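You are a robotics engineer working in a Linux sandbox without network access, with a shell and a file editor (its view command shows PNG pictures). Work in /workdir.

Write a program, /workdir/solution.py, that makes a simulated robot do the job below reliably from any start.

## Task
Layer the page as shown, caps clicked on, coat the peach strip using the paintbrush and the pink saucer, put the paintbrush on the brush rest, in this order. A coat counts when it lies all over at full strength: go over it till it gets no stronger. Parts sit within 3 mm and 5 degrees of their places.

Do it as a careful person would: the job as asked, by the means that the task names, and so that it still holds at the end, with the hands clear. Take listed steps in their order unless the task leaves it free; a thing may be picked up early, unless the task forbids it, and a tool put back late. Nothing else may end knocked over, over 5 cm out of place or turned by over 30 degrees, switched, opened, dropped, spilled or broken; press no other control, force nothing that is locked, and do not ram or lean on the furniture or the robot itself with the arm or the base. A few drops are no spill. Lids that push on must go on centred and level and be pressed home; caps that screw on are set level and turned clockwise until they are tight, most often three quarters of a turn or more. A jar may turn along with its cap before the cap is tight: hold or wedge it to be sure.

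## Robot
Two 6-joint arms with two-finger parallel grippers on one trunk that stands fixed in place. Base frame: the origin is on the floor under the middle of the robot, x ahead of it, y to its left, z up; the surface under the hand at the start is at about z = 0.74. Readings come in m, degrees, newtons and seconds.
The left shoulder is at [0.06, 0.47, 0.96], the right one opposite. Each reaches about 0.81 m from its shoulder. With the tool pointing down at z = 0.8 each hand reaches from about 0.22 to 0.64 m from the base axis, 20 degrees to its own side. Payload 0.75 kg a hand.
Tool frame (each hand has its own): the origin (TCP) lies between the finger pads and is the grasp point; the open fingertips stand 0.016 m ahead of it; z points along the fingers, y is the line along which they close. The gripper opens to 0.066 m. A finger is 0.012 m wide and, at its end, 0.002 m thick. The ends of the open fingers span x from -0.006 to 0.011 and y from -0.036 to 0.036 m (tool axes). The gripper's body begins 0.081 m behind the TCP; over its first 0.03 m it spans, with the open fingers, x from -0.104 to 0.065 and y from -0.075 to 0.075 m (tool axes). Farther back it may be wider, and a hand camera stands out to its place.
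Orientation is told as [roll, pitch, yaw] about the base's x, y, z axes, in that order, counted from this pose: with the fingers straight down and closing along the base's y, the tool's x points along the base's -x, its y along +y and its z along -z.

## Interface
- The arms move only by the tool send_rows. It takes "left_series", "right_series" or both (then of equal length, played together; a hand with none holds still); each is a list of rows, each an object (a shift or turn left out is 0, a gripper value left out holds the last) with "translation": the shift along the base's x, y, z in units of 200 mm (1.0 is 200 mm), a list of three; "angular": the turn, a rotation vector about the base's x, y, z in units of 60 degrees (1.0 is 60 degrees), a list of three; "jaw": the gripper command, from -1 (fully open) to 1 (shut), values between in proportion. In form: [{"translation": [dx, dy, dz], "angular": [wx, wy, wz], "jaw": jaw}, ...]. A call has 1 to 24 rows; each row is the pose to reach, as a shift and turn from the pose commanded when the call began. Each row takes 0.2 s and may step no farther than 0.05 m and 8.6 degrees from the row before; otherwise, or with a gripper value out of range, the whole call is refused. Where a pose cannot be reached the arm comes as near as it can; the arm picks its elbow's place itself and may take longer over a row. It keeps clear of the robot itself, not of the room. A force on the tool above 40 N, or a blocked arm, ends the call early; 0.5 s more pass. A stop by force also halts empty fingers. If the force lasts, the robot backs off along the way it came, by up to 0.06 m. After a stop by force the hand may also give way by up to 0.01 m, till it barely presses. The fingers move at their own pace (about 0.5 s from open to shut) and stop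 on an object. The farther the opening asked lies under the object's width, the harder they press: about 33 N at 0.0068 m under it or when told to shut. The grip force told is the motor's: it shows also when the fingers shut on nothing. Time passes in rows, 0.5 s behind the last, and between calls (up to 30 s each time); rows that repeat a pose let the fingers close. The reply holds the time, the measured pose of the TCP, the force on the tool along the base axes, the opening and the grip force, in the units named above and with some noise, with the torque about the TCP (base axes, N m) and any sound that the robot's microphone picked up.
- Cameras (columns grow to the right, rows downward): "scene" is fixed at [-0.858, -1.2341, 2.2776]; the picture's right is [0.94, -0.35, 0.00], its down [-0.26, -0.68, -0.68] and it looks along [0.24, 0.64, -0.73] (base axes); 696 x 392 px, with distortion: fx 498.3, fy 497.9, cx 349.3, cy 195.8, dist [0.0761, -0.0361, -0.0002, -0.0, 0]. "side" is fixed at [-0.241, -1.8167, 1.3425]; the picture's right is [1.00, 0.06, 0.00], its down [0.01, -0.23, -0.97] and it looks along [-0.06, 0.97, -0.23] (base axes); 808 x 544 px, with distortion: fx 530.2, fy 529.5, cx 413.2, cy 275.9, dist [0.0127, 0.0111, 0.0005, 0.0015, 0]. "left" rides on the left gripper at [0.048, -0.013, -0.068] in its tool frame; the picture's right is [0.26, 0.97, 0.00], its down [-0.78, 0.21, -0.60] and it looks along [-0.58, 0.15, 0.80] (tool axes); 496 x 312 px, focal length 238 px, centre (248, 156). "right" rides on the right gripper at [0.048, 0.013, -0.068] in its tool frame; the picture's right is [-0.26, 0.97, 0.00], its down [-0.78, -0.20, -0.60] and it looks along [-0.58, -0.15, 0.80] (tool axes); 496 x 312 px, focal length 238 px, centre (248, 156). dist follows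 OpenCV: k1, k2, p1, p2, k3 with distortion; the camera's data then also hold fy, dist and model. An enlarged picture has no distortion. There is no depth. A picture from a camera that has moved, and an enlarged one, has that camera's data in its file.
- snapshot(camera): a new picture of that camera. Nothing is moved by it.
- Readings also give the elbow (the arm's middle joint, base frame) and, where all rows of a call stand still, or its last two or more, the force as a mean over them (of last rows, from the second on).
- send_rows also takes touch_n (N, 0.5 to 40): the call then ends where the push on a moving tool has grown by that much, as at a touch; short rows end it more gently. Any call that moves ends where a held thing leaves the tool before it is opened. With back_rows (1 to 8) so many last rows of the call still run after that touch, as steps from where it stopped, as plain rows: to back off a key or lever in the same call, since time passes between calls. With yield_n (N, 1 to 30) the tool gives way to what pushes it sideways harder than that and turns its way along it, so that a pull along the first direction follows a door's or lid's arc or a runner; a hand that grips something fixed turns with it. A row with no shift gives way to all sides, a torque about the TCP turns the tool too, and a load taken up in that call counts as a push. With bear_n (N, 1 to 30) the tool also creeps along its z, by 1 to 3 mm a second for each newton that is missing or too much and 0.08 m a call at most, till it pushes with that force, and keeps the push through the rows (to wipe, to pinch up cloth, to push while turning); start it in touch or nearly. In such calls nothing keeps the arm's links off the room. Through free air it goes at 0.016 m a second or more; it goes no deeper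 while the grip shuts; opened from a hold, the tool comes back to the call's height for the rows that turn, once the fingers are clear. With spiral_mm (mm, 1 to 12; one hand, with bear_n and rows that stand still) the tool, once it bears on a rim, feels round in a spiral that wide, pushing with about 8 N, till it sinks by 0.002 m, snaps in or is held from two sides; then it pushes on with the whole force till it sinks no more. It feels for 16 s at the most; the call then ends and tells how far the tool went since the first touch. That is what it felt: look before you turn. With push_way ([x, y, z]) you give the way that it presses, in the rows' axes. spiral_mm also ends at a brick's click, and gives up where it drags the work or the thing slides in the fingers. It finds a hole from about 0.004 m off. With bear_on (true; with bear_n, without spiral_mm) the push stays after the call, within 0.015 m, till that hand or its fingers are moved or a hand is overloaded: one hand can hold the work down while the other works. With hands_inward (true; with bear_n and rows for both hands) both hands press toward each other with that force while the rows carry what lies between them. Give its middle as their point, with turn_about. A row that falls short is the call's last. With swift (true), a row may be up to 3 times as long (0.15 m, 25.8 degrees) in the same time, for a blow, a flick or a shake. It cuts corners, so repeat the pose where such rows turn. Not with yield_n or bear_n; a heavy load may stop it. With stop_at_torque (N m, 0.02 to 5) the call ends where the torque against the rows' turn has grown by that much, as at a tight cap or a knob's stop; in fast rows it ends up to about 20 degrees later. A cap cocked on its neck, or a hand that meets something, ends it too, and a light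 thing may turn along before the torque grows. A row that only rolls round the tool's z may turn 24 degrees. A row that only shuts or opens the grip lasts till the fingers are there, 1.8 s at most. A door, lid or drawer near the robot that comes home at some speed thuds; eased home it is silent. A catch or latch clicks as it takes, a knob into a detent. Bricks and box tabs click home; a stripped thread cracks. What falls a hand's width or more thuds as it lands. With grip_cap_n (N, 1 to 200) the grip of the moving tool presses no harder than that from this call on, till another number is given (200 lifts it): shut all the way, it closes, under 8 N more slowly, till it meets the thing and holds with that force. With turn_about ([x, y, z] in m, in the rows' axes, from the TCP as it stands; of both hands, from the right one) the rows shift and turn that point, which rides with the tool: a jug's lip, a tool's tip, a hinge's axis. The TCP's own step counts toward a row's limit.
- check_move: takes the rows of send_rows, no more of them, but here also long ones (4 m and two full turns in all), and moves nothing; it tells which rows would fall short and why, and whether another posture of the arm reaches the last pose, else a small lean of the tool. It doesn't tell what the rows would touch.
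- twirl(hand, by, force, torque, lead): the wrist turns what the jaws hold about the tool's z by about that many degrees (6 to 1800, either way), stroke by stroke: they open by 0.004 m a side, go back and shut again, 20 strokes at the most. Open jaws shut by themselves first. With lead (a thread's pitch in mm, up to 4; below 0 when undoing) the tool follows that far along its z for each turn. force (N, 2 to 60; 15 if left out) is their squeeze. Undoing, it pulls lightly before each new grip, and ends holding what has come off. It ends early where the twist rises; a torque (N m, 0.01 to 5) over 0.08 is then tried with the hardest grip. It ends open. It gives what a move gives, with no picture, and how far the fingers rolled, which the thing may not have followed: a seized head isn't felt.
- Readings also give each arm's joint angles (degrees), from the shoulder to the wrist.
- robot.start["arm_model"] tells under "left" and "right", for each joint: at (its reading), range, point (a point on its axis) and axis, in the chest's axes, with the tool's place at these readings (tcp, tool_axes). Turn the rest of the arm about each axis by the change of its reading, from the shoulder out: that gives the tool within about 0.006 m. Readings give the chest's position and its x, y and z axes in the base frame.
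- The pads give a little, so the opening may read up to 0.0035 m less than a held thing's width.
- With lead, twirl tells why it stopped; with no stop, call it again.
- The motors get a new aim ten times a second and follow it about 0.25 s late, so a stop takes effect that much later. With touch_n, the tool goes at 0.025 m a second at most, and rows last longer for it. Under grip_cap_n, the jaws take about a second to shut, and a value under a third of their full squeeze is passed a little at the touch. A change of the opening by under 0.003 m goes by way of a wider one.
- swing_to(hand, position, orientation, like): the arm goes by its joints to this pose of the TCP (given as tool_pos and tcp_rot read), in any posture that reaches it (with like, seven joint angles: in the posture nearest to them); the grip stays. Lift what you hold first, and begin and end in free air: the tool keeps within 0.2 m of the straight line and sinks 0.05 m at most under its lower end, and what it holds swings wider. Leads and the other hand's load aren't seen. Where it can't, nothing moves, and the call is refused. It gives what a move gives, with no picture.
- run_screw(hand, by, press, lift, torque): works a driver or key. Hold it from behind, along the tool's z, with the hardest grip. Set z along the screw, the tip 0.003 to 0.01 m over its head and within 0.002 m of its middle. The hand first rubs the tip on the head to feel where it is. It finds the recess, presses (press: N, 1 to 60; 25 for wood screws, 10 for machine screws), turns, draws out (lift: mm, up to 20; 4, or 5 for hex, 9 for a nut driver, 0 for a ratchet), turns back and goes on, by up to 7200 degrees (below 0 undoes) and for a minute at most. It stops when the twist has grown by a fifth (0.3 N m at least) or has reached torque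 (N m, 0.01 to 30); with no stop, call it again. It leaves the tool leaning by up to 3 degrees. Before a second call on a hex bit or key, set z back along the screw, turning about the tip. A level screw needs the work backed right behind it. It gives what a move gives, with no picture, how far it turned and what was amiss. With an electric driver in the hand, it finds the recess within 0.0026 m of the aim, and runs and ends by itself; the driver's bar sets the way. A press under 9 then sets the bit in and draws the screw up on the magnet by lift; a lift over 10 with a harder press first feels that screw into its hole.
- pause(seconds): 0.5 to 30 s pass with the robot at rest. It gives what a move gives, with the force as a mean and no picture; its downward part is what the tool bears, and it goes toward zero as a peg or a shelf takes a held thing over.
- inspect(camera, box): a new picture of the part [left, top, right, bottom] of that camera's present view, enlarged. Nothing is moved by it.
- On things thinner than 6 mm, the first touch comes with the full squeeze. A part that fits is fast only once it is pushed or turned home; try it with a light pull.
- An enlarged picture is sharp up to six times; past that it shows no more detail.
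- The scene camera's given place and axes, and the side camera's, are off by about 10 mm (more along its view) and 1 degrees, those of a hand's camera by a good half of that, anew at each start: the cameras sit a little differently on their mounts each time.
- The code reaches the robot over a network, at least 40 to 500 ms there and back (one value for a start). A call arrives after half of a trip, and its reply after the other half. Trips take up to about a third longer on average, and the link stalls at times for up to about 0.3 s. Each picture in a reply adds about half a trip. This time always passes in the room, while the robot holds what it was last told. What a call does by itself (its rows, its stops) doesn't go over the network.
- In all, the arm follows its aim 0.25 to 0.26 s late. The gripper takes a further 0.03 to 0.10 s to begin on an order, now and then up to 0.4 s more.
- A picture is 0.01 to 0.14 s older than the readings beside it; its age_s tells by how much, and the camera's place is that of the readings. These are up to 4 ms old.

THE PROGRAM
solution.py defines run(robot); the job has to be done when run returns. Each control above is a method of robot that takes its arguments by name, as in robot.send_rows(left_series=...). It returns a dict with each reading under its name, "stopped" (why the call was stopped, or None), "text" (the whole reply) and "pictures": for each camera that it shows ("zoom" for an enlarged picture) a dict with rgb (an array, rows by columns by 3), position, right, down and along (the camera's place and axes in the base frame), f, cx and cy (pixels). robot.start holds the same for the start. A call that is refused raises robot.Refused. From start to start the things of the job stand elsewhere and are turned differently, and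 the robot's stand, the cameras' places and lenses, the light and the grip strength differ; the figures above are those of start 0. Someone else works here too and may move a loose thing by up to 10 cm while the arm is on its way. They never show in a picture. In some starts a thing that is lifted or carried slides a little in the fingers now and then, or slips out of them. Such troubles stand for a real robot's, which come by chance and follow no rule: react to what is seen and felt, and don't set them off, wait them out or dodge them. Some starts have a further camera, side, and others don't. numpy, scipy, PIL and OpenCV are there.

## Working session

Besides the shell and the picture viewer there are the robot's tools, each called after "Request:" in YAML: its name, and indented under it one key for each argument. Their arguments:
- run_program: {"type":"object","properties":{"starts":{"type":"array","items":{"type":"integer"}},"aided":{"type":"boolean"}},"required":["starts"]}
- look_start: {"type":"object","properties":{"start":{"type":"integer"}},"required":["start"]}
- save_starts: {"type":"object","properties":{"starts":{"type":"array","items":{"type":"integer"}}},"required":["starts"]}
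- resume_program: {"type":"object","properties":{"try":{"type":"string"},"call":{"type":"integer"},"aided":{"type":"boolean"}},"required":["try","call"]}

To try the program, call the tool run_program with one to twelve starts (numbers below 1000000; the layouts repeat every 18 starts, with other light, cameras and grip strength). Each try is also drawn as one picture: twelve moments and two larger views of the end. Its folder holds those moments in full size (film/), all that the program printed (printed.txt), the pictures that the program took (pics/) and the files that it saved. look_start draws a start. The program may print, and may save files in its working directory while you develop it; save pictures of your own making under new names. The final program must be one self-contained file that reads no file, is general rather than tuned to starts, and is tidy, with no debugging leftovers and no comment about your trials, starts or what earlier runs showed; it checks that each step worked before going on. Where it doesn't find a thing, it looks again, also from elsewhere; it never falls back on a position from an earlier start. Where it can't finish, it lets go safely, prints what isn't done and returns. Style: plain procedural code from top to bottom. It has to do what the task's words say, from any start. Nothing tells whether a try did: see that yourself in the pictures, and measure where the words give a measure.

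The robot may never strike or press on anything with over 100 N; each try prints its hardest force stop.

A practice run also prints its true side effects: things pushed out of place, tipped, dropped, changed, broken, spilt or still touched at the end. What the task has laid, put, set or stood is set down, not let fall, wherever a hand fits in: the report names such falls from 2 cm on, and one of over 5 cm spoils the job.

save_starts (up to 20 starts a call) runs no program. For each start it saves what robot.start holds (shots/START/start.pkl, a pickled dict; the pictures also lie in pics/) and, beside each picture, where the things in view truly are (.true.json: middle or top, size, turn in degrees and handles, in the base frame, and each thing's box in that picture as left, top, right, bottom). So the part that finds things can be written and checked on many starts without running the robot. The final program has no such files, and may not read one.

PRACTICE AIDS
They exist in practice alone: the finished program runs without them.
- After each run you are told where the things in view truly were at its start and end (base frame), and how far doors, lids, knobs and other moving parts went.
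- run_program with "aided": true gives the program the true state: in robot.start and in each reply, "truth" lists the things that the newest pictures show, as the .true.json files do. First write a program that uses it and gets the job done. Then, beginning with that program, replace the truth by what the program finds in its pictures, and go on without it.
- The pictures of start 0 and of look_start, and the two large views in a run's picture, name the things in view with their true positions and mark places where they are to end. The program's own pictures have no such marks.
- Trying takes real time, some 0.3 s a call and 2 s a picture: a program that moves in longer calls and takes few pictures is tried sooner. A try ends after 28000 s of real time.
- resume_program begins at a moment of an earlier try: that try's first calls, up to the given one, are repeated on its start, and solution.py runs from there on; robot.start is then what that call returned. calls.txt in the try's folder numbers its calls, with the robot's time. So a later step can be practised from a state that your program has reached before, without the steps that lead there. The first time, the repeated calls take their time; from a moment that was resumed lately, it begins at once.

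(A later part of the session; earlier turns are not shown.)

```bash
cd /workdir; cat src/50_find.py src/60_handling.py src/70_strips.py
```

```text
# ---------------------------------------------------------------- finding things

def sight_line(view, pixel, heights, above):
    """Where the ray through this pixel first comes that near to the ground."""
    ray = view.eye[:3, :3] @ np.r_[(pixel - view.centre) / view.f, 1]
    points = view.eye[:3, 3] + np.arange(0.03, 0.6, 0.001)[:, None] * ray / norm(ray)
    low = np.flatnonzero(height_over(heights, points) < above)
    return points[low[0]] if len(low) else None


def floor():
    """The height of what a cap may stand on."""
    return relief(world.brush, world.saucer, *world.caps, *world.posts, *world.fixtures[1:])[0]


def on_table(place):
    return -0.28 < place[0] < 0.26 and -0.63 < place[1] < 0.6 and place[2] < 0.06


def brass_spots(view):
    """Places in this view where there may be a loose cap."""
    heights, brass = floor(), brassiness(view.rgb)
    around = cv2.medianBlur((brass.clip(0, 1) * 255).astype(np.uint8), 41) / 255
    mask = cv2.morphologyEx(np.uint8((brass > 0.42) & (brass > around + 0.1) & ~view.fingers), cv2.MORPH_CLOSE, np.ones((5, 5)))
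    _, _, stats, middles = cv2.connectedComponentsWithStats(mask)
    spots = []
    for (_, _, wide, high, area), middle in zip(stats[1:], middles[1:]):
        place = sight_line(view, middle, heights, 6.5 * MM)
        if place is not None and on_table(place) and min(norm(p.pose[:2, 3] - place[:2]) for p in world.posts) > 0.011:
            size = view.f * 0.014 / depth(view, place)
            if size > 8 and area > 0.15 * size ** 2 and max(wide, high) < 3 * size:
                spots.append(place)
    return spots


def face_shades(view, frame, height, radii):
    """The brightness of a cap's face on rings of these radii."""
    pixels = project(view, carry(frame, turned([(r, height) for r in radii])))
    return np.log(sample(view.rgb[..., 1], pixels) + 10).reshape(len(radii), -1)


def fit_cap(view, place):
    """The cap near that place, be it upright, lying or upside down; None if there is none."""
    grounds = np.unique(height_at(floor(), place + turned(((0, 0), (6, 0)), 8)))
    ray = (place - view.eye[:3, 3]) / norm(place - view.eye[:3, 3])
    attitudes = [(np.eye(3), 6, 0.5), (ry(np.pi), 6, 0.5)] + [(rz(a * DEG) @ ry(np.pi / 2), 7, 15) for a in range(0, 360, 30)]
    best, best_score = None, -np.inf
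    for ground, (rotation, height, turning) in product(grounds, attitudes):
        middle = place + ray * (ground + height * MM - place[2]) / ray[2]
        cap = body("cap", pose(middle, rotation), CAP, checked=True)
        fit = locate([view], cap, cap.pose, np.r_[4 * MM, 4 * MM, 0.7 * MM, DEG, DEG, turning * DEG], 13, pose(middle))
        cap.pose, cap.lost = fit.pose, not fit.seen
        facing = ray @ cap.pose[:3, 2]
        face = -6 if facing > 0 else 4.8
        rim = np.mean(np.ptp(face_shades(view, cap.pose, face, (6.1, 7, 7.9)), axis=0) > 0.08)
        flat = face_shades(view, cap.pose, face, (4.7, 5.4))
        inner = face_shades(view, cap.pose, face, (2.4, 3, 3.3, 3.6))
        hole = np.mean(flat.min(0) - inner.min(0) > 0.1 + 2 * np.ptp(flat, axis=0))
        score = fit.share + 0.15 * rim + np.clip(1.5 * facing, -0.5, 0.5) * (hole - 0.35) - 0.35 * np.clip(-1.5 * facing, 0, 0.5)
        if score > best_score and (rotation[2, 2] > -0.5 or hole > 0.5):
            best, best_score = cap, score
    return None if best.lost else best


def likely_poses(views, kind, length, width, height, count):
    """Where a level bar of that size and kind stands out best in the views."""
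    cell, half = 0.002, 340
    xs = ys = cell * np.arange(-half, half)
    rows = abs(xs) < 0.3
    total, weight = np.zeros((2, len(xs), len(ys)), np.float32)
    for view in views:
        top, shown = from_above(view, xs[rows], ys, height)
        near = shown / (((xs[rows, None] - view.eye[0, 3]) ** 2 + (ys - view.eye[1, 3]) ** 2 + 0.02) ** 3).astype(np.float32)
        top = top @ np.float32(CUES[kind])
        total[rows] += near * (abs(top - cv2.blur(top, (7, 7))) if kind == "black" else top)
        weight[rows] += near
    image = np.where(weight > 0, total / (weight + 1e-9), total.sum() / (weight.sum() + 1e-9)).astype(np.float32)
    long, wide, found = round(length / cell), round(width / cell), []
    for yaw in np.arange(0, np.pi, 4 * DEG) if length > width else [0]:
        to_board = cv2.getRotationMatrix2D((half, half), yaw / DEG, 1)
        level = cv2.warpAffine(image, to_board, image.shape, flags=cv2.WARP_INVERSE_MAP | cv2.INTER_LINEAR, borderMode=cv2.BORDER_REPLICATE)
        sides, ends = cv2.blur(level, (3, long)), cv2.blur(level, (wide, 3))
        sides = np.maximum(np.roll(sides, wide // 2 + 4, 1), np.roll(sides, -(wide // 2) - 4, 1))
        ends = np.maximum(np.roll(ends, long // 2 + 4, 0), np.roll(ends, -(long // 2) - 4, 0))
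        score = cv2.blur(level, (wide, long)) - 0.8 * sides - 0.2 * ends
        for _ in range(count):
            _, best, _, (column, row) = cv2.minMaxLoc(score)
            cv2.circle(score, (column, row), 15, -np.inf, -1)
            found.append((best, pose(rz(yaw) @ [xs[row], ys[column], height], rz(yaw))))
    poses = []
    for _, frame in sorted(found, key=lambda pair: -pair[0]):
        if on_table(frame[:3, 3]) and all(norm(frame[:3, 3] - other[:3, 3]) > 0.03 for other in poses):
            poses.append(frame)
    return poses[:count]


def lay_flat(brush):
    """A brush that is seen about flat on level ground, its rest or the supports, lies exactly so."""
    axis = np.linspace([-0.09, 0, 0], [0.09, 0, 0], 7)
    grounds = height_at(floor(), carry(brush.pose, axis))
    heights = [(grounds[0] + 6.8 * MM, 1.2 * DEG)] * int(np.ptp(grounds) < MM) + [(seat[2, 3], 0) for seat in (ON_REST, ON_SUPPORTS) if lies_on(brush, seat)]
    for height, slope in heights:
        flat = brush_pose([*brush.pose[:2, 3], height], bearing(brush.pose[:, 0]), slope)
        if norm(carry(flat, axis) - carry(brush.pose, axis)).max() < 0.007:
            brush.pose = flat


def lies_on(brush, seat):
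    supports = np.array([[-0.046, 0, 0], [0.044, 0, 0]])
    return (abs(carry(brush.pose, supports) - carry(seat, supports)) < [0.025, 0.008, 0.007]).all()


def find(thing, views):
    """Seek a strip, the brush or the saucer all over these views."""
    if thing is world.brush:
        frames = [frame @ pose(rotation=rz(way)) for frame in likely_poses(views, "handle", 0.19, 0.012, 0.024, 3) for way in (0, np.pi)]
        doubt = np.r_[12 * MM, 5 * MM, 8 * MM, 5 * DEG, 8 * DEG, 4 * DEG]
    elif thing is world.saucer:
        frames = [shifted(frame, -4 * MM * UP) for frame in likely_poses(views, "paint", 0.056, 0.056, 0.018, 1)]
        doubt = np.r_[8 * MM, 8 * MM, 5 * MM, 8 * DEG, 8 * DEG, 0.1 * DEG]
    else:
        frames = likely_poses(views, thing.kind, STRIP_LENGTH, STRIP_WIDTH[thing.kind], PAGE_TOP, 8)
        frames = [pose(frame[:3, 3] - LAYER * UP, rz(wrap(bearing(frame[:, 0]), np.pi))) for frame in frames]
        doubt = np.r_[8 * MM, 6 * MM, 8 * MM, 10 * DEG, 4 * DEG, 4 * DEG]
    twins = [other for other in things() if other.kind == thing.kind and other is not thing]
    fits = [fit for fit in (locate(views, thing, frame, doubt, 13) for frame in frames)
            if fit.seen and all(norm(twin.pose[:2, 3] - fit.pose[:2, 3]) > 0.025 for twin in twins)]
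    if fits:
        thing.pose, thing.lost = max(fits, key=lambda fit: fit.count).pose, False
        if thing is world.brush:
            lay_flat(thing)
    return bool(fits)


def nearer_arm(place):
    return min(world.left, world.right, key=lambda arm: norm(place[:2] - arm.shoulder[:2]))


def look_at(arm, place, distance, way=0):
    """A picture from that far off, as steep as can be, with the hand turned by about way degrees.

    An empty hand looks between its fingers, a full one past them.
    """
    ray = arm.mount[:3, :3] @ [0.5, -0.4, 1] if arm.held else np.array([0, 0, 0.016]) - arm.mount[:3, 3]
    aim = pose(-arm.mount[:3, 3] - distance * ray / norm(ray))
    arm.jaw = arm.jaw if arm.held else WIDEST
    heights, points, outward = relief(arm.held)[-1], laden_hand(arm), bearing(place - arm.shoulder)
    for yaw, pitch in sorted(product(range(-150, 151, 30), range(-25, 40, 10)), key=lambda pair: abs(pair[0] - way) / 5 + pair[1]):
        tool = hand_pose(place, outward + yaw * DEG, pitch * DEG) @ aim
        if slack(arm, tool) > 0 and height_over(heights, carry(tool, points)).min() > 0.01:
            break
    else:
        tool = within_reach(arm, hand_pose(place + distance * UP, outward))
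    make_way(arm)
    travel(arm, tool)
    view = look(arm)
    sight(view)
    return view


def look_around(place):
    return [look_at(nearer_arm(place), place, 0.27, way) for way in (0, 60, -60)]


def seek(thing):
    """Find a lost thing again: around its last place, or else anywhere on the table."""
    if thing.lost and not find(thing, look_around(thing.pose[:3, 3])):
        if not any(find(thing, tour(arm)) for arm in (world.right, world.left)):
            raise Trouble("the %s isn't to be found" % NAMES[thing.kind])


def loose_caps():
    return [cap for cap in world.caps if all(post.cap is not cap for post in world.posts)]


def note_caps(views):
    """Note where the views show brass that isn't accounted for, the most often seen first."""
    spots = np.array([spot for view in views for spot in brass_spots(view)])
    for near in sorted((spots[norm(spots - spot) < 0.012] for spot in spots), key=len, reverse=True):
        place = np.median(near, axis=0)
        if all(norm(cap.pose[:2, 3] - place[:2]) > 0.013 for cap in world.caps):
            world.caps.append(body("cap", pose(place), CAP, checked=False))


def check_cap(cap):
    """Look closely at what seems to be a cap. It is put right or struck off."""
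    place = cap.pose[:3, 3]
    arm, found = nearer_arm(place), None
    spots = [spot for spot in brass_spots(look_at(arm, place, 0.16)) if norm(spot - place) < 0.02]
    world.caps.remove(cap)
    if spots:
        place = min(spots, key=lambda spot: norm(spot - place))
        found = fit_cap(look(arm, place), place)
    if found and all(norm(other.pose[:3, 3] - found.pose[:3, 3]) > 0.008 for other in world.caps if other.checked):
        world.caps.append(found)


# ---------------------------------------------------------------- picking and placing

def grasp(point, yaw, pitch, lowest):
    """The tool's pose with the pads' middle line through point and the fingertips' lowest corner at that height."""
    tool = hand_pose(point, yaw, pitch) @ pose([-PAD_MIDDLE, 0, 0])
    return tool @ pose([0, 0, (carry(tool, FINGER_TIP)[:, 2].min() - lowest) / np.cos(pitch)])


def ease(arm, tool, points, heights):
    """How easily the hand, given by these points, comes down to that pose: up to 2; minus infinity if it can't.

    A pose like one at which something has failed counts less.
    """
    spare = slack(arm, tool)
    if spare > 0:
        spare = min(spare, slack(arm, shifted(tool, HOVER * UP)))
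    free = room(heights, carry(tool, points)) if spare > 0 else -1
    if free < 0:
        return -np.inf
    failures = sum(abs((failed - tool)[:3] * [1, 1, 1, 15]).max() < 0.2 for failed in world.failures)
    return 0.8 * np.sqrt(min(spare / (15 * DEG), 1)) + 1.2 * np.sqrt(min(free / (6 * MM), 1)) - 0.6 * failures


def best(plans):
    return max((plan for plan in plans if plan and plan.score > -np.inf), key=lambda plan: plan.score, default=None)


def see_before_gripping(arm, thing):
    """Find the thing under the hand. Returns how it lies off the pose it was thought to have."""
    view, place = look(arm), thing.pose[:3, 3]
    sight(view)
    if thing.kind == "cap":
        turning = 8 if abs(thing.pose[2, 2]) < 0.5 else 0.1
        fit = locate([look(arm, place)], thing, thing.pose, np.r_[3 * MM, 3 * MM, 0.15 * MM, 0.1 * DEG, 0.1 * DEG, turning * DEG], 20, pose(place))
    else:
        doubt = np.r_[3 * MM, 3 * MM, 0.4 * MM, DEG, 0.3 * DEG, 1.5 * DEG] if thing is world.brush else spread(3, 1.5)
        fit = locate([view], thing, thing.pose, doubt, 9)
    if not fit.seen:
        thing.lost = True
        raise Setback("the %s has moved" % NAMES[thing.kind])
    return fit.moved


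def take(plan):
    """Pick up plan.thing with plan.arm at plan.tool, coming with the fingers plan.width apart."""
    arm, thing = plan.arm, plan.thing
    make_way(arm)
    arm.jaw = max(plan.width, 0.038)
    travel(arm, shifted(plan.tool, HOVER * UP))
    moved = see_before_gripping(arm, thing)
    thing.pose, tool = moved @ thing.pose, moved @ plan.tool
    if norm(tool[:3, 3] - plan.tool[:3, 3]) > 8 * MM:
        raise Setback("the %s has moved" % NAMES[thing.kind])
    arm.jaw = plan.width
    world.failures.append(plan.tool)
    move(arm, shifted(tool, 0.012 * UP), step=0.01)
    if settle(arm, shifted(tool, 0.012 * UP), 2 * MM, FINGER_TIP) > 6 * MM:
        raise Setback("the hand doesn't get to the " + NAMES[thing.kind])
    move(arm, tool, step=0.005)
    settle(arm, tool, MM, FINGER_TIP, 3)
    if push(arm) > TOUCH:
        send(arm, [command_for(arm, told_joints(arm), AT_REST)])
    set_jaw(arm, 0, 10 if thing.kind in STRIP_WIDTH else 200)
    if abs(opening(arm) + 0.002 - WIDTH[thing.kind]) > 0.005:
        thing.lost = True
        let_go(arm, plan.width)
        raise Setback("the fingers missed the " + NAMES[thing.kind])
    world.failures.pop()
    arm.held, arm.source = thing, plan
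    arm.grip = inverse(thing.pose) @ tool @ pose(difference(tool, where(arm))[:3] * [1, 0, 1])


def fit_grip(arm, view, grips, pivot, doubt):
    """Find how the held thing sits in the fingers: near one of these grips, but for a slip about the pivot (tool's frame)."""
    thing, tool, fits = arm.held, where(arm), []
    for grip, (more, reach) in product(grips, ((0.5, 9), (1, 20), (2, 30))):
        fit = locate([view], thing, tool @ inverse(grip), doubt * more, reach, tool @ pivot)
        fit.score = fit.count - 1.5 * norm(difference(tool @ pivot, fit.moved @ tool @ pivot) / doubt) ** 2
        fits.append(fit)
    fit = best(fit for fit in fits if fit.seen)
    if not fit:
        raise Setback("the %s sits badly in the fingers" % NAMES[thing.kind])
    thing.pose, arm.grip = fit.pose, inverse(fit.pose) @ tool


def see_held(arm):
    """Look at a strip or a cap in the fingers. Returns the view."""
    view = look(arm)
    sight(view)
    if arm.held.kind == "cap":
        view = look(arm, arm.held.pose[:3, 3] - 0.015 * UP)
    fit_grip(arm, view, [arm.grip], pose(), np.array([3 * MM, 0.6 * MM, 3 * MM, DEG, 4 * DEG, DEG]))
    return view


def let_go(arm, width):
    """Open the fingers to that width and draw them up and clear, along their pads."""
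    if arm.held:
        arm.held.pose, arm.held = where(arm) @ inverse(arm.grip), None
    set_jaw(arm, width)
    across = where(arm)[:3, 1]
    move(arm, within_reach(arm, shifted(where(arm), HOVER * (UP - across[2] * across))), step=0.012)


def set_down(arm, tool, width):
    """Carry what is held till the tool is at that pose, and let go of it."""
    travel(arm, shifted(tool, 0.012 * UP))
    settle(arm, shifted(tool, 0.012 * UP), 2 * MM)
    move(arm, tool, step=0.004)
    let_go(arm, width)


def put_back(arm):
    thing = arm.held
    if thing:
        set_down(arm, shifted(arm.source.tool, 2 * MM * UP), arm.source.width)
        thing.lost = True


def keep_trying(step, *arguments):
    """Do the step; after a setback, empty the hands and begin it again."""
    for attempt in range(8):
        try:
            for arm in (world.left, world.right) if attempt else ():
                put_back(arm)
            return step(*arguments)
        except Setback as setback:
            reason = str(setback)
    raise Trouble(reason)


# ---------------------------------------------------------------- the strips

def lies_at(strip, frame):
    return norm(carry(strip.pose, strip.points) - carry(frame, strip.points)).max() < 0.003


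def plan_strip(strip, source, seat):
    """The best way to take the strip from the source pose to the seat, or None."""
    width = min(WIDEST, STRIP_WIDTH[strip.kind] + 0.014)
    heights, points, plans = relief(strip), hand_points(width), []
    for arm, x, pitch, deep in product((world.left, world.right), (-0.064, -0.03, 0.0, 0.04), range(0, 51, 10), (1, 0)):
        lowest = -(1.2 + 4.8 * np.sin(pitch * DEG)) * MM if deep else 0.7 * MM
        grip, drop = grasp([x, 0, LAYER / 2], 0, pitch * DEG, lowest), 1.2 * MM - min(lowest, -0.8 * MM)
        score = ease(arm, source @ grip, points, heights) + ease(arm, shifted(seat @ grip, drop * UP), points, heights)
        score += 2 * deep - abs(pitch - 10) / (40 if deep else 15) - 8 * x - norm(source[:2, 3] - seat[:2, 3])
        plans.append(Record(score=score, arm=arm, thing=strip, tool=source @ grip, width=width, seat=seat, drop=drop))
    return best(plans)


def move_strip(plan):
    """Take a strip and lower it to its seat, its holes over the posts."""
    arm, strip, seat = plan.arm, plan.thing, plan.seat
    take(plan)
    tops = [post.pose[2, 3] + POST_FREE for post in world.posts if abs(post.pose[1, 3] - seat[1, 3]) < 0.01]
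    for _ in range(4):
        travel(arm, shifted(seat @ arm.grip, (0.05 - seat[2, 3]) * UP))
        see_held(arm)
        holes = carry(inverse(arm.grip), [[-POST_X, 0, 0], [POST_X, 0, 0]])
        settle(arm, shifted(seat @ arm.grip, (max(tops, default=0.03) + 0.003 - seat[2, 3]) * UP), points=holes)
        move(arm, shifted(seat @ arm.grip, plan.drop * UP), step=0.004)
        if carry(where(arm), holes)[:, 2].max() < seat[2, 3] + plan.drop + 0.004:
            break
        move(arm, shifted(where(arm), 0.02 * UP), step=0.01)
    else:
        raise Setback("the %s doesn't go over its posts" % NAMES[strip.kind])
    let_go(arm, min(WIDEST, STRIP_WIDTH[strip.kind] + 0.010))
    strip.lost, view = True, look(arm)
    sight(view)
    fit = locate([view], strip, seat, spread(3, 1.5), 9)
    strip.pose = fit.pose
    if not (fit.seen and lies_at(strip, seat)):
        raise Setback("the %s doesn't lie in its place" % NAMES[strip.kind])
    strip.pose, strip.lost = seat, False


def lay_layer(level):
    """Lay the strips of one layer. Where no one arm reaches all the way, a strip goes by way of another place."""
    kind, places = LAYERS[level]
    strips = [strip for strip in world.strips if strip.kind == kind]
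    seats = [pose([0, y, PAGE_TOP + level * LAYER]) for y in places]
    for _ in range(8):
        for strip in strips:
            seek(strip)
        empty = [seat for seat in seats if not any(lies_at(strip, seat) for strip in strips)]
        loose = [strip for strip in strips if not any(lies_at(strip, seat) for seat in seats)]
        if not empty:
            return
        stops = [pose([0, y, PAGE_TOP]) for _, y in SUPPLY] + [pose([0, y, seats[0][2, 3]]) for y in (-POST_Y, POST_Y)]
        stops = [stop for stop in stops if (height_over(relief(*world.posts)[0], carry(stop, strips[0].points)) > -MM).all()]
        plan = (best(plan_strip(strip, strip.pose, seat) for strip, seat in product(loose, empty))
                or best(plan_strip(strip, strip.pose, empty[0]) for strip in strips if strip not in loose)
                or best(plan_strip(strip, strip.pose, stop) for strip, stop in product(loose, stops)
                        if plan_strip(strip, stop, empty[0])))
        if not plan:
            break
        move_strip(plan)
    raise Trouble("no arm can bring the %s to its place" % NAMES[kind])
```

```bash
cd /workdir; cat src/80_caps.py; cat dev/mk.sh dev/hooks.py dev/ptools.py dev/x26.py dev/ed.py dev/v.py
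```

```text
# ---------------------------------------------------------------- the caps

CAP_PITCHES = (0, 10, 20, 27, 34, 40, 45, -15, -30)
CAP_OPENINGS, CAP_RELEASE = (0.03, 0.023), 0.021


def cap_grasp(middle, yaw, pitch, above):
    """The tool's pose on an upright cap, with the fingertips that far above its bottom."""
    return grasp(middle + (above / 2 + 0.5 * MM) * UP, yaw, pitch * DEG, middle[2] - 6 * MM + above)


def turn_to_cap(arm, middle, pitch, above, widths, heights):
    """The best heading and opening of the hand at an upright cap."""
    plans = []
    for width, yaw in product(widths, range(-150, 151, 15)):
        tool = cap_grasp(middle, bearing(middle - arm.shoulder) + yaw * DEG, pitch, above)
        score = ease(arm, tool, hand_points(width), heights) - abs(yaw) / 400 + 50 * (width - widths[0])
        plans.append(Record(score=score, arm=arm, tool=tool, width=width, pitch=pitch, above=above))
    return best(plans)


def ways_to_seat(post):
    """How the arms could hold a cap on this post, the best way first."""
    heights, middle = relief(post), post.pose[:3, 3] + 6 * MM * UP
    ways = [turn_to_cap(arm, middle, pitch, above, [CAP_RELEASE], heights)
            for arm, pitch, above in product((world.right, world.left), CAP_PITCHES[:-2], (3.5 * MM, 5 * MM))]
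    for way in filter(None, ways):
        way.score -= (way.pitch / 40) ** 2 + 150 * way.above
    return sorted(filter(None, ways), key=lambda way: -way.score)


def plan_seating(cap, ways):
    """The best way to take this cap straight to its post, or None."""
    heights, plans = relief(cap), []
    for way in ways if tilt(cap.pose) < 20 * DEG else ():
        plan = turn_to_cap(way.arm, cap.pose[:3, 3], way.pitch, way.above, CAP_OPENINGS, heights)
        if plan:
            plan.score, plan.thing, plan.way = plan.score + way.score, cap, way
            plans.append(plan)
    return best(plans)


def free_spots(heights, arms, count=8):
    """Places on the bare board with room for a cap and the fingers, as near to these arms as can be."""
    ring = turned(((0, 0), (12, 0)), 8)
    spots = [np.array([x, y, BOARD_TOP]) for x, y in product(np.arange(-0.13, 0.131, 0.02), np.arange(-0.4, 0.401, 0.02))]
    spots = [spot for spot in spots if (abs(height_at(heights[::len(ROOMS) - 1], spot + ring) - BOARD_TOP) < MM).all()]
    return sorted(spots, key=lambda spot: max(abs(norm(spot[:2] - arm.shoulder[:2]) - 0.45) for arm in arms))[:count]


def takes_for_standing(arm, cap, heights):
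    """Ways to grip a cap, each with the hand's pitch at which it is then set down nearer to upright."""
    middle, axis = cap.pose[:3, 3], cap.pose[:3, 2]
    if axis[2] > 0.5:
        plans = [turn_to_cap(arm, middle, pitch, 3 * MM, CAP_OPENINGS, heights) for pitch in CAP_PITCHES]
        return [(plan, plan.pitch) for plan in plans if plan]
    lying, takes = axis[2] > -0.5, []
    yaws = bearing(axis) + np.arange(4) * np.pi / 2 if lying else np.arange(0, 360, 20) * DEG
    for yaw, pitch, width, along in product(yaws, (-42, -34, -25, -15, 0, 20, 30, 40, 48), CAP_OPENINGS, (0, 2 * MM * lying)):
        tool = grasp(middle + along * axis, yaw, pitch * DEG, middle[2] - 5 * MM)
        score = ease(arm, tool, hand_points(width), heights) + 50 * (width - CAP_OPENINGS[0]) - 50 * along
        plan = Record(score=score, tool=tool, width=width, pitch=pitch)
        way = round(-axis @ rz(yaw)[:, 0]) if lying else np.sign(pitch)
        takes += [(plan, pitch - way * by) for by in (0, 65, 75, 85) if -42 <= pitch - way * by <= 48 and score > -np.inf]
    return takes


def plan_standing(cap, seater):
    """The best way to turn a cap toward upright, or to bring it where that arm can get at it; None if there is none."""
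    heights, plans = relief(cap), []
    for arm in (world.right, world.left):
        takes = takes_for_standing(arm, cap, heights)
        takes = sorted(takes, key=lambda take: take[0].score + abs(take[0].pitch - take[1]) / 25, reverse=True)[:12]
        for spot, (plan, pitch), yaw in product(free_spots(heights, (arm, seater)), takes, range(-120, 121, 30)):
            tool = hand_pose(spot, bearing(spot - arm.shoulder) + yaw * DEG, pitch * DEG)
            held = tool @ inverse(plan.tool) @ cap.pose
            lowest = min(carry(held, CAP)[:, 2].min(), carry(tool, FINGER_TIP)[:, 2].min())
            tool = shifted(tool, np.r_[spot[:2] - held[:2, 3], BOARD_TOP + 1.5 * MM - lowest])
            score = plan.score + ease(arm, tool, hand_points(CAP_OPENINGS[-1]), heights) - abs(yaw) / 400 - (pitch / 60) ** 2
            score += abs(plan.pitch - pitch) / 25 - 8 * max(norm(spot[:2] - seater.shoulder[:2]), 0.5)
            plans.append(Record(score=score, arm=arm, thing=cap, tool=plan.tool, width=plan.width, goal=tool))
    return best(plans)


def seat_cap(plan, post):
    """Take a cap and press it on the post till it clicks."""
    arm, cap = plan.arm, plan.thing
    take(plan)
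    seat = pose(post.pose[:3, 3] + 6 * MM * UP, plan.way.tool[:3, :3] @ arm.grip[:3, :3].T)
    for offset in np.array([(0, 0, 0), (0, 0, 0), (1.5, 0, 0), (-1.5, 0, 0)]) * MM:
        travel(arm, shifted(seat @ arm.grip, 0.022 * UP))
        view = see_held(arm)
        if height_over(relief(cap, post)[0], carry(seat @ arm.grip, hand_points(opening(arm)))).min() < 0:
            break
        fit = locate([view], post, post.pose, np.r_[MM, MM, 0.5 * MM, np.full(3, 0.1 * DEG)], 13)
        goal = shifted(seat @ arm.grip, offset + (fit.pose - post.pose)[:3, 3] * fit.seen)
        settle(arm, shifted(goal, 0.011 * UP), points=carry(inverse(arm.grip), [-6 * MM * UP]))
        world.sounds = []
        move(arm, shifted(goal, 0.004 * UP), step=0.003)
        press(arm, goal, 12)
        if world.sounds[-1:] != ["snap"] and where(arm)[2, 3] < goal[2, 3] + 0.004:
            press(arm, goal, 22)
        if world.sounds[-1:] == ["snap"]:
            let_go(arm, CAP_RELEASE)
            cap.pose, post.cap = seat, cap
            return
        move(arm, shifted(where(arm), 0.015 * UP), step=0.005)
    world.failures.append(plan.way.tool)
    raise Setback("a cap doesn't click on its post")


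def stock_caps():
    """Look closely at all that may be a cap, and search the table if that leaves none."""
    for cap in loose_caps():
        if cap.lost:
            world.caps.remove(cap)
            note_caps(look_around(cap.pose[:3, 3]))
    for arm in (None, world.right, world.left, world.right):
        if arm:
            note_caps(tour(arm))
        for cap in loose_caps():
            if not cap.checked:
                check_cap(cap)
        if loose_caps():
            return
    raise Trouble("no more caps are to be found")


def cap_post(post):
    ways = ways_to_seat(post)
    if not ways:
        raise Trouble("a post is out of reach")
    ways = [way for way in ways if way.score > ways[0].score - 0.8]
    for _ in range(6):
        stock_caps()
        caps = sorted(loose_caps(), key=lambda cap: tilt(cap.pose) + norm(cap.pose[:2, 3] - ways[0].arm.shoulder[:2]))
        plan = best(plan_seating(cap, ways[:8]) for cap in caps)
        if plan:
            return seat_cap(plan, post)
        plan = next(filter(None, (plan_standing(cap, ways[0].arm) for cap in caps)), None)
        if not plan:
            break
        take(plan)
        set_down(plan.arm, plan.goal, CAP_OPENINGS[-1])
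        plan.thing.checked = False
    raise Trouble("the caps that are left can't be gripped")
#!/bin/bash
# mk.sh [experiment] : assemble solution.py
cd /workdir; if [ -z "$1" ]; then cat src/*.py > solution.py; else cat src/*.py dev/hooks.py dev/$1.py > solution.py; fi; python3 -c "import ast;ast.parse(open('solution.py').read())"

# ================= debug hooks
import pickle, copy, time, os
import sys,types
_m=types.ModuleType('rec'); _m.Record=Record; Record.__module__='rec'; sys.modules['rec']=_m
np.set_printoptions(precision=4,suppress=True,linewidth=200)
DBG=Record(n=0,calls=0,views=[],truth=None)
class Spy:
    def __init__(s,r): s.r=r; s.start=r.start; s.Refused=r.Refused
    def __getattr__(s,k):
        f=getattr(s.r,k)
        def g(**a):
            r=f(**a); DBG.calls+=1
            if 'truth' in r: DBG.truth=r['truth']
            if r.get('stopped'): print('  [%d] STOPPED'%DBG.calls,r['stopped'])
            for l in r.get('text','').split('\n'):
                if any(w in l.lower() for w in('sound','heard','click','thud','out of reach')): print('  [%d]'%DBG.calls,l[:200])
            return r
        return g
_view_of=view_of
def view_of(arm,picture):
    v=_view_of(arm,picture); v.n=DBG.calls
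    w=copy.deepcopy({k:x for k,x in vars(world).items() if k not in('robot','reply','views')}) if getattr(DBG,'deep',0) else None
    pickle.dump(dict(picture=picture,arm=arm,width=v.width,world=w,truth=DBG.truth),open('v%04d.pkl'%DBG.calls,'wb'))
    return v
_sight=sight
def sight(view,*a,**k):
    e=view.eye.copy(); ok=_sight(view,*a,**k); arm=view.arm
    d=difference(e,arm.sightings[-1][1]) if ok else np.zeros(6); d2=difference(view.eye,arm.sightings[-1][1]) if ok else d
    if getattr(DBG,'loud',0) or (ok and len(arm.sightings)>9 and norm(d[:3])>.0015) or not ok: print('  [%d] sight'%view.n,arm.name,ok,six(d),'left',six(d2))
    return ok
def showcal(arm): print(arm.name,'off',(arm.offsets/DEG).round(2),'sh',arm.shoulder.round(4),'mount',((arm.mount-arm.told_mount)[:3,3]*1e3).round(1),(turn_vector(arm.mount[:3,:3]@arm.told_mount[:3,:3].T)/DEG).round(2))
def ckpt(name=''):
    print('CKPT',name,DBG.calls); pickle.dump({k:x for k,x in vars(world).items() if k!='robot'},open('ckpt%d.pkl'%DBG.calls,'wb'))
def restore(robot,run,n):
    import glob
    world.sounds=[]; world.failures=[]; vars(world).update(pickle.load(open((glob.glob('/workdir/runs/%s/ckpt%d.pkl'%(run,n)) or glob.glob('/workdir/runs/%s*/ckpt%d.pkl'%(run,n)))[0],'rb'))); world.robot=Spy(robot); DBG.calls=n
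def truth(name,cam='scene'):
    r=world.robot.snapshot(camera=cam)
    for t in r.get('truth',[]):
        if name in t['name']: print('   T',t['name'],t.get('centre'),t.get('yaw'),t.get('tilt'),t.get('foot_top_z'),t.get('now',''))
def state(arm,tag=''):
    r=world.reply; T=where(arm); print('  [%d]'%DBG.calls,tag,(T[:3,3]*1e3).round(1),'F',r[arm.name+'_ft_force'],r.get(arm.name+'_mean force'),'w',opening(arm),r[arm.name+'_finger_force'])
def six(d): return np.r_[d[:3]*1e3,d[3:]/DEG].round(1)
def P(T): return (T[:3,3]*1e3).round().astype(int)
def say(*a): print('[%d]'%DBG.calls,*a)
_locate=locate
def locate(views,thing,frame,*a,**k):
    f=_locate(views,thing,frame,*a,**k); who=sys._getframe(1).f_code.co_name
    if who not in('fit_cap',) and not(who=='fit_grip' and (not f.seen or thing.kind!='brush' and a[1]!=20)) and sys._getframe(2).f_code.co_name!='find' or 0: say('  loc',who[:12],thing.kind,six(difference(frame,f.pose)),f.count,'%.2f'%f.share,f.seen)
    return f
_settle=settle
def settle(arm,*a,**k):
    n=DBG.calls; r=_settle(arm,*a,**k); say('  settle %.1f mm'%(r*1e3),DBG.calls-n); return r
_take=take
def take(plan):
    T=plan.tool; z=T[:3,2]; yaw=bearing(T[:,1])-np.pi/2
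    say('TAKE',plan.arm.name,plan.thing.kind,P(plan.thing.pose),'tilt %d'%(tilt(plan.thing.pose)/DEG),'yaw %d pitch %d'%(wrap(yaw)/DEG,np.arcsin(z@rz(yaw)[:,0])/DEG),'w',plan.width,'score %.2f'%plan.score)
    _take(plan); say('  held',opening(plan.arm),six(difference(inverse(plan.thing.pose)@plan.tool,plan.arm.grip)))
_press=press
def press(arm,goal,force):
    z=where(arm)[2,3]-goal[2,3]; _press(arm,goal,force); say('  press',force,'from %.1f'%(z*1e3),'to',((where(arm)-goal)[:3,3]*1e3).round(1),world.reply.get(arm.name+'_mean force'),world.sounds)
_let_go=let_go
def let_go(arm,w): state(arm,'let go'); _let_go(arm,w)
_check_cap=check_cap
def check_cap(cap):
    old=list(world.caps); _check_cap(cap); new=[c for c in world.caps if c not in old]
    say('check',P(cap.pose),'->',[(P(c.pose),round(tilt(c.pose)/DEG),round(bearing(c.pose[:,2])/DEG)) for c in new])
_find=find
def find(thing,views):
    r=_find(thing,views); say('FIND',thing.kind,r,P(thing.pose),round(bearing(thing.pose[:,0])/DEG),round(tilt(thing.pose)/DEG)); return r
def _si(s,m): Exception.__init__(s,m); say('SETBACK' if isinstance(s,Setback) else 'TROUBLE',m)
Setback.__init__=_si; Trouble.__init__=_si
_keep=keep_trying
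def keep_trying(step,*a):
    say('STEP',step.__name__,[x if isinstance(x,int) else P(x.pose) for x in a],'t=%d'%world.reply['clock']); r=_keep(step,*a); ckpt(); return r
DBG.deep=1
_shades=shades
def shades():
    s=_shades(); say('  shades',' '.join('%d/%d/%d/%d'%tuple(r*100) for r in s)); return s
_stroke=stroke
def stroke(deeper):
    say('STROKE',deeper,[(e and (round(bearing(e.tip[:,0])/DEG),round(tilt(e.tip)/DEG),round(float(e.score),1))) for e in stroke_ends(world.right.grip,relief(world.brush))]); _stroke(deeper)
_show_brush=show_brush
def show_brush():
    r=_show_brush(); g=world.right.grip; say('SHOWN loaded',r,'grip',P(g),'pitch %.1f'%(np.arcsin(g[0,2])/DEG),'roll %.0f'%roll_of(g),'w',opening(world.right))
    if getattr(DBG,'tr',0): DBG.tr('shown')
    return r
_run=run
def run(robot): _run(Spy(robot))
DBG.setbacks=0; DBG.most=99
def _si(s,m):
    Exception.__init__(s,m); say('SETBACK' if isinstance(s,Setback) else 'TROUBLE',m); DBG.setbacks+=1
    if DBG.setbacks>DBG.most: raise SystemExit
Setback.__init__=_si; Trouble.__init__=_si
def restore_view(robot,run,n):
    import glob
    vars(world).update(pickle.load(open(glob.glob('/workdir/runs/%s*/v%04d.pkl'%(run,n))[0],'rb'))['world']); world.robot=Spy(robot); world.reply=robot.start; DBG.calls=n
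def tr(tag,J=(.438,.05,.74),cam='right',use=False):
    r=world.robot.snapshot(camera=cam); T={t['name']:t for t in r.get('truth',[])}; arm=world.right
    if 'paintbrush' not in T or 'paintbrush bristles' not in T:
        if cam=='right': return tr(tag,J,'scene',use)
        return say('T',tag,'unseen')
    b,h=T['paintbrush'],T['paintbrush bristles']; c=np.array(b['centre'])-J; p=np.array(h['pivot'])-J; W=where(arm)
    x=(p-c)/norm(p-c); y=np.array(h['axis'],float); y-=x*(x@y); y/=norm(y); y*=np.sign(y@W[:3,1])
    B=pose(p-x*.096,np.array([x,y,np.cross(x,y)]).T); I=inverse(W)@B
    say('T',tag,'pivot',(p*1e3).round(),'bend',h['now'],'c in tool',(I[:3,3]*1e3).round(),'pitch %.1f'%(np.arcsin(I[2,0])/DEG),'roll %.0f'%(np.arcsin(I[1,2])/DEG),'w',opening(arm),'F',world.reply['right_ft_force'],'vs belief',six(difference(W@inverse(arm.grip),B)) if arm.held else '')
    if use: arm.grip=inverse(B)@W
    return pose(-BRUSH_TIP)@arm.grip
def tr(tag,J=(.438,.05,.74),cam='right',use=False):
    r=world.robot.snapshot(camera=cam); T={t['name']:t for t in r.get('truth',[])}; arm=world.right
    if 'paintbrush' not in T or 'paintbrush bristles' not in T:
        if cam=='right': return tr(tag,J,'scene',use)
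        return say('T',tag,'unseen')
    b,h=T['paintbrush'],T['paintbrush bristles']; c=np.array(b['centre'])-J; p=np.array(h['pivot'])-J; W=where(arm)
    x=(p-c)/norm(p-c); y=np.array(h['axis'],float); y-=x*(x@y); y/=norm(y); y*=np.sign(y@W[:3,1])
    B=pose(p-x*.096,np.array([x,y,np.cross(x,y)]).T); I=inverse(W)@B
    say('T',tag,'pivot',(p*1e3).round(),'bend',h['now'],'c in tool',(I[:3,3]*1e3).round(),'pitch %.1f'%(np.arcsin(I[2,0])/DEG),'roll %.0f'%(np.arcsin(I[1,2])/DEG),'w',opening(arm),'F',world.reply['right_ft_force'],'vs belief',six(difference(W@inverse(arm.grip),B)) if arm.held else '')
    if use: arm.grip=inverse(B)@W
    return pose(-BRUSH_TIP)@arm.grip
DBG.deep=1; DBG.most=1; DBG.tr=tr
def run(robot):
    restore(robot,'044',454)
    keep_trying(coat_strip); keep_trying(rest_brush); keep_trying(withdraw)
def sub(p,a,b):
    import glob
    p=glob.glob('/workdir/src/'+p+'*')[0]; s=open(p).read(); assert s.count(a)>=1,(p,a); open(p,'w').write(s.replace(a,b))
def cut(p,a):
    import glob
    p=glob.glob('/workdir/src/'+p+'*')[0]; s=open(p).read(); open(p,'w').write(s[:s.index(a)])
def add(p,t):
    import glob
    open(glob.glob('/workdir/src/'+p+'*')[0],'a').write(t)
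def func(p,name,new):
    import glob,re
    p=glob.glob('/workdir/src/'+p+'*')[0]; s=open(p).read(); m=re.search(r'^def %s\(.*?(?=^\S|\Z)(?<!^def )'%name,s,re.S|re.M)
    i=s.index('def %s('%name); m=re.compile(r'\n\n\n(?=\S)|\n*\Z').search(s,i); open(p,'w').write(s[:i]+new.strip('\n')+s[m.start():])
from lib import *
def wv(run,n):
    d=pickle.load(open(rundir(run)+'/v%04d.pkl'%n,'rb')); vars(world).update(d['world'])
    return loadview(run,n,getattr(world,d['arm'].name))
if __name__=='__main__':
    ims=[]
    for a in sys.argv[2:]:
        v=wv(sys.argv[1],int(a)); ims.append(draw(v,[t for t in [world.brush,world.saucer]+world.caps if not t.lost or 1],fingers=True))
    show(ims,3)
```

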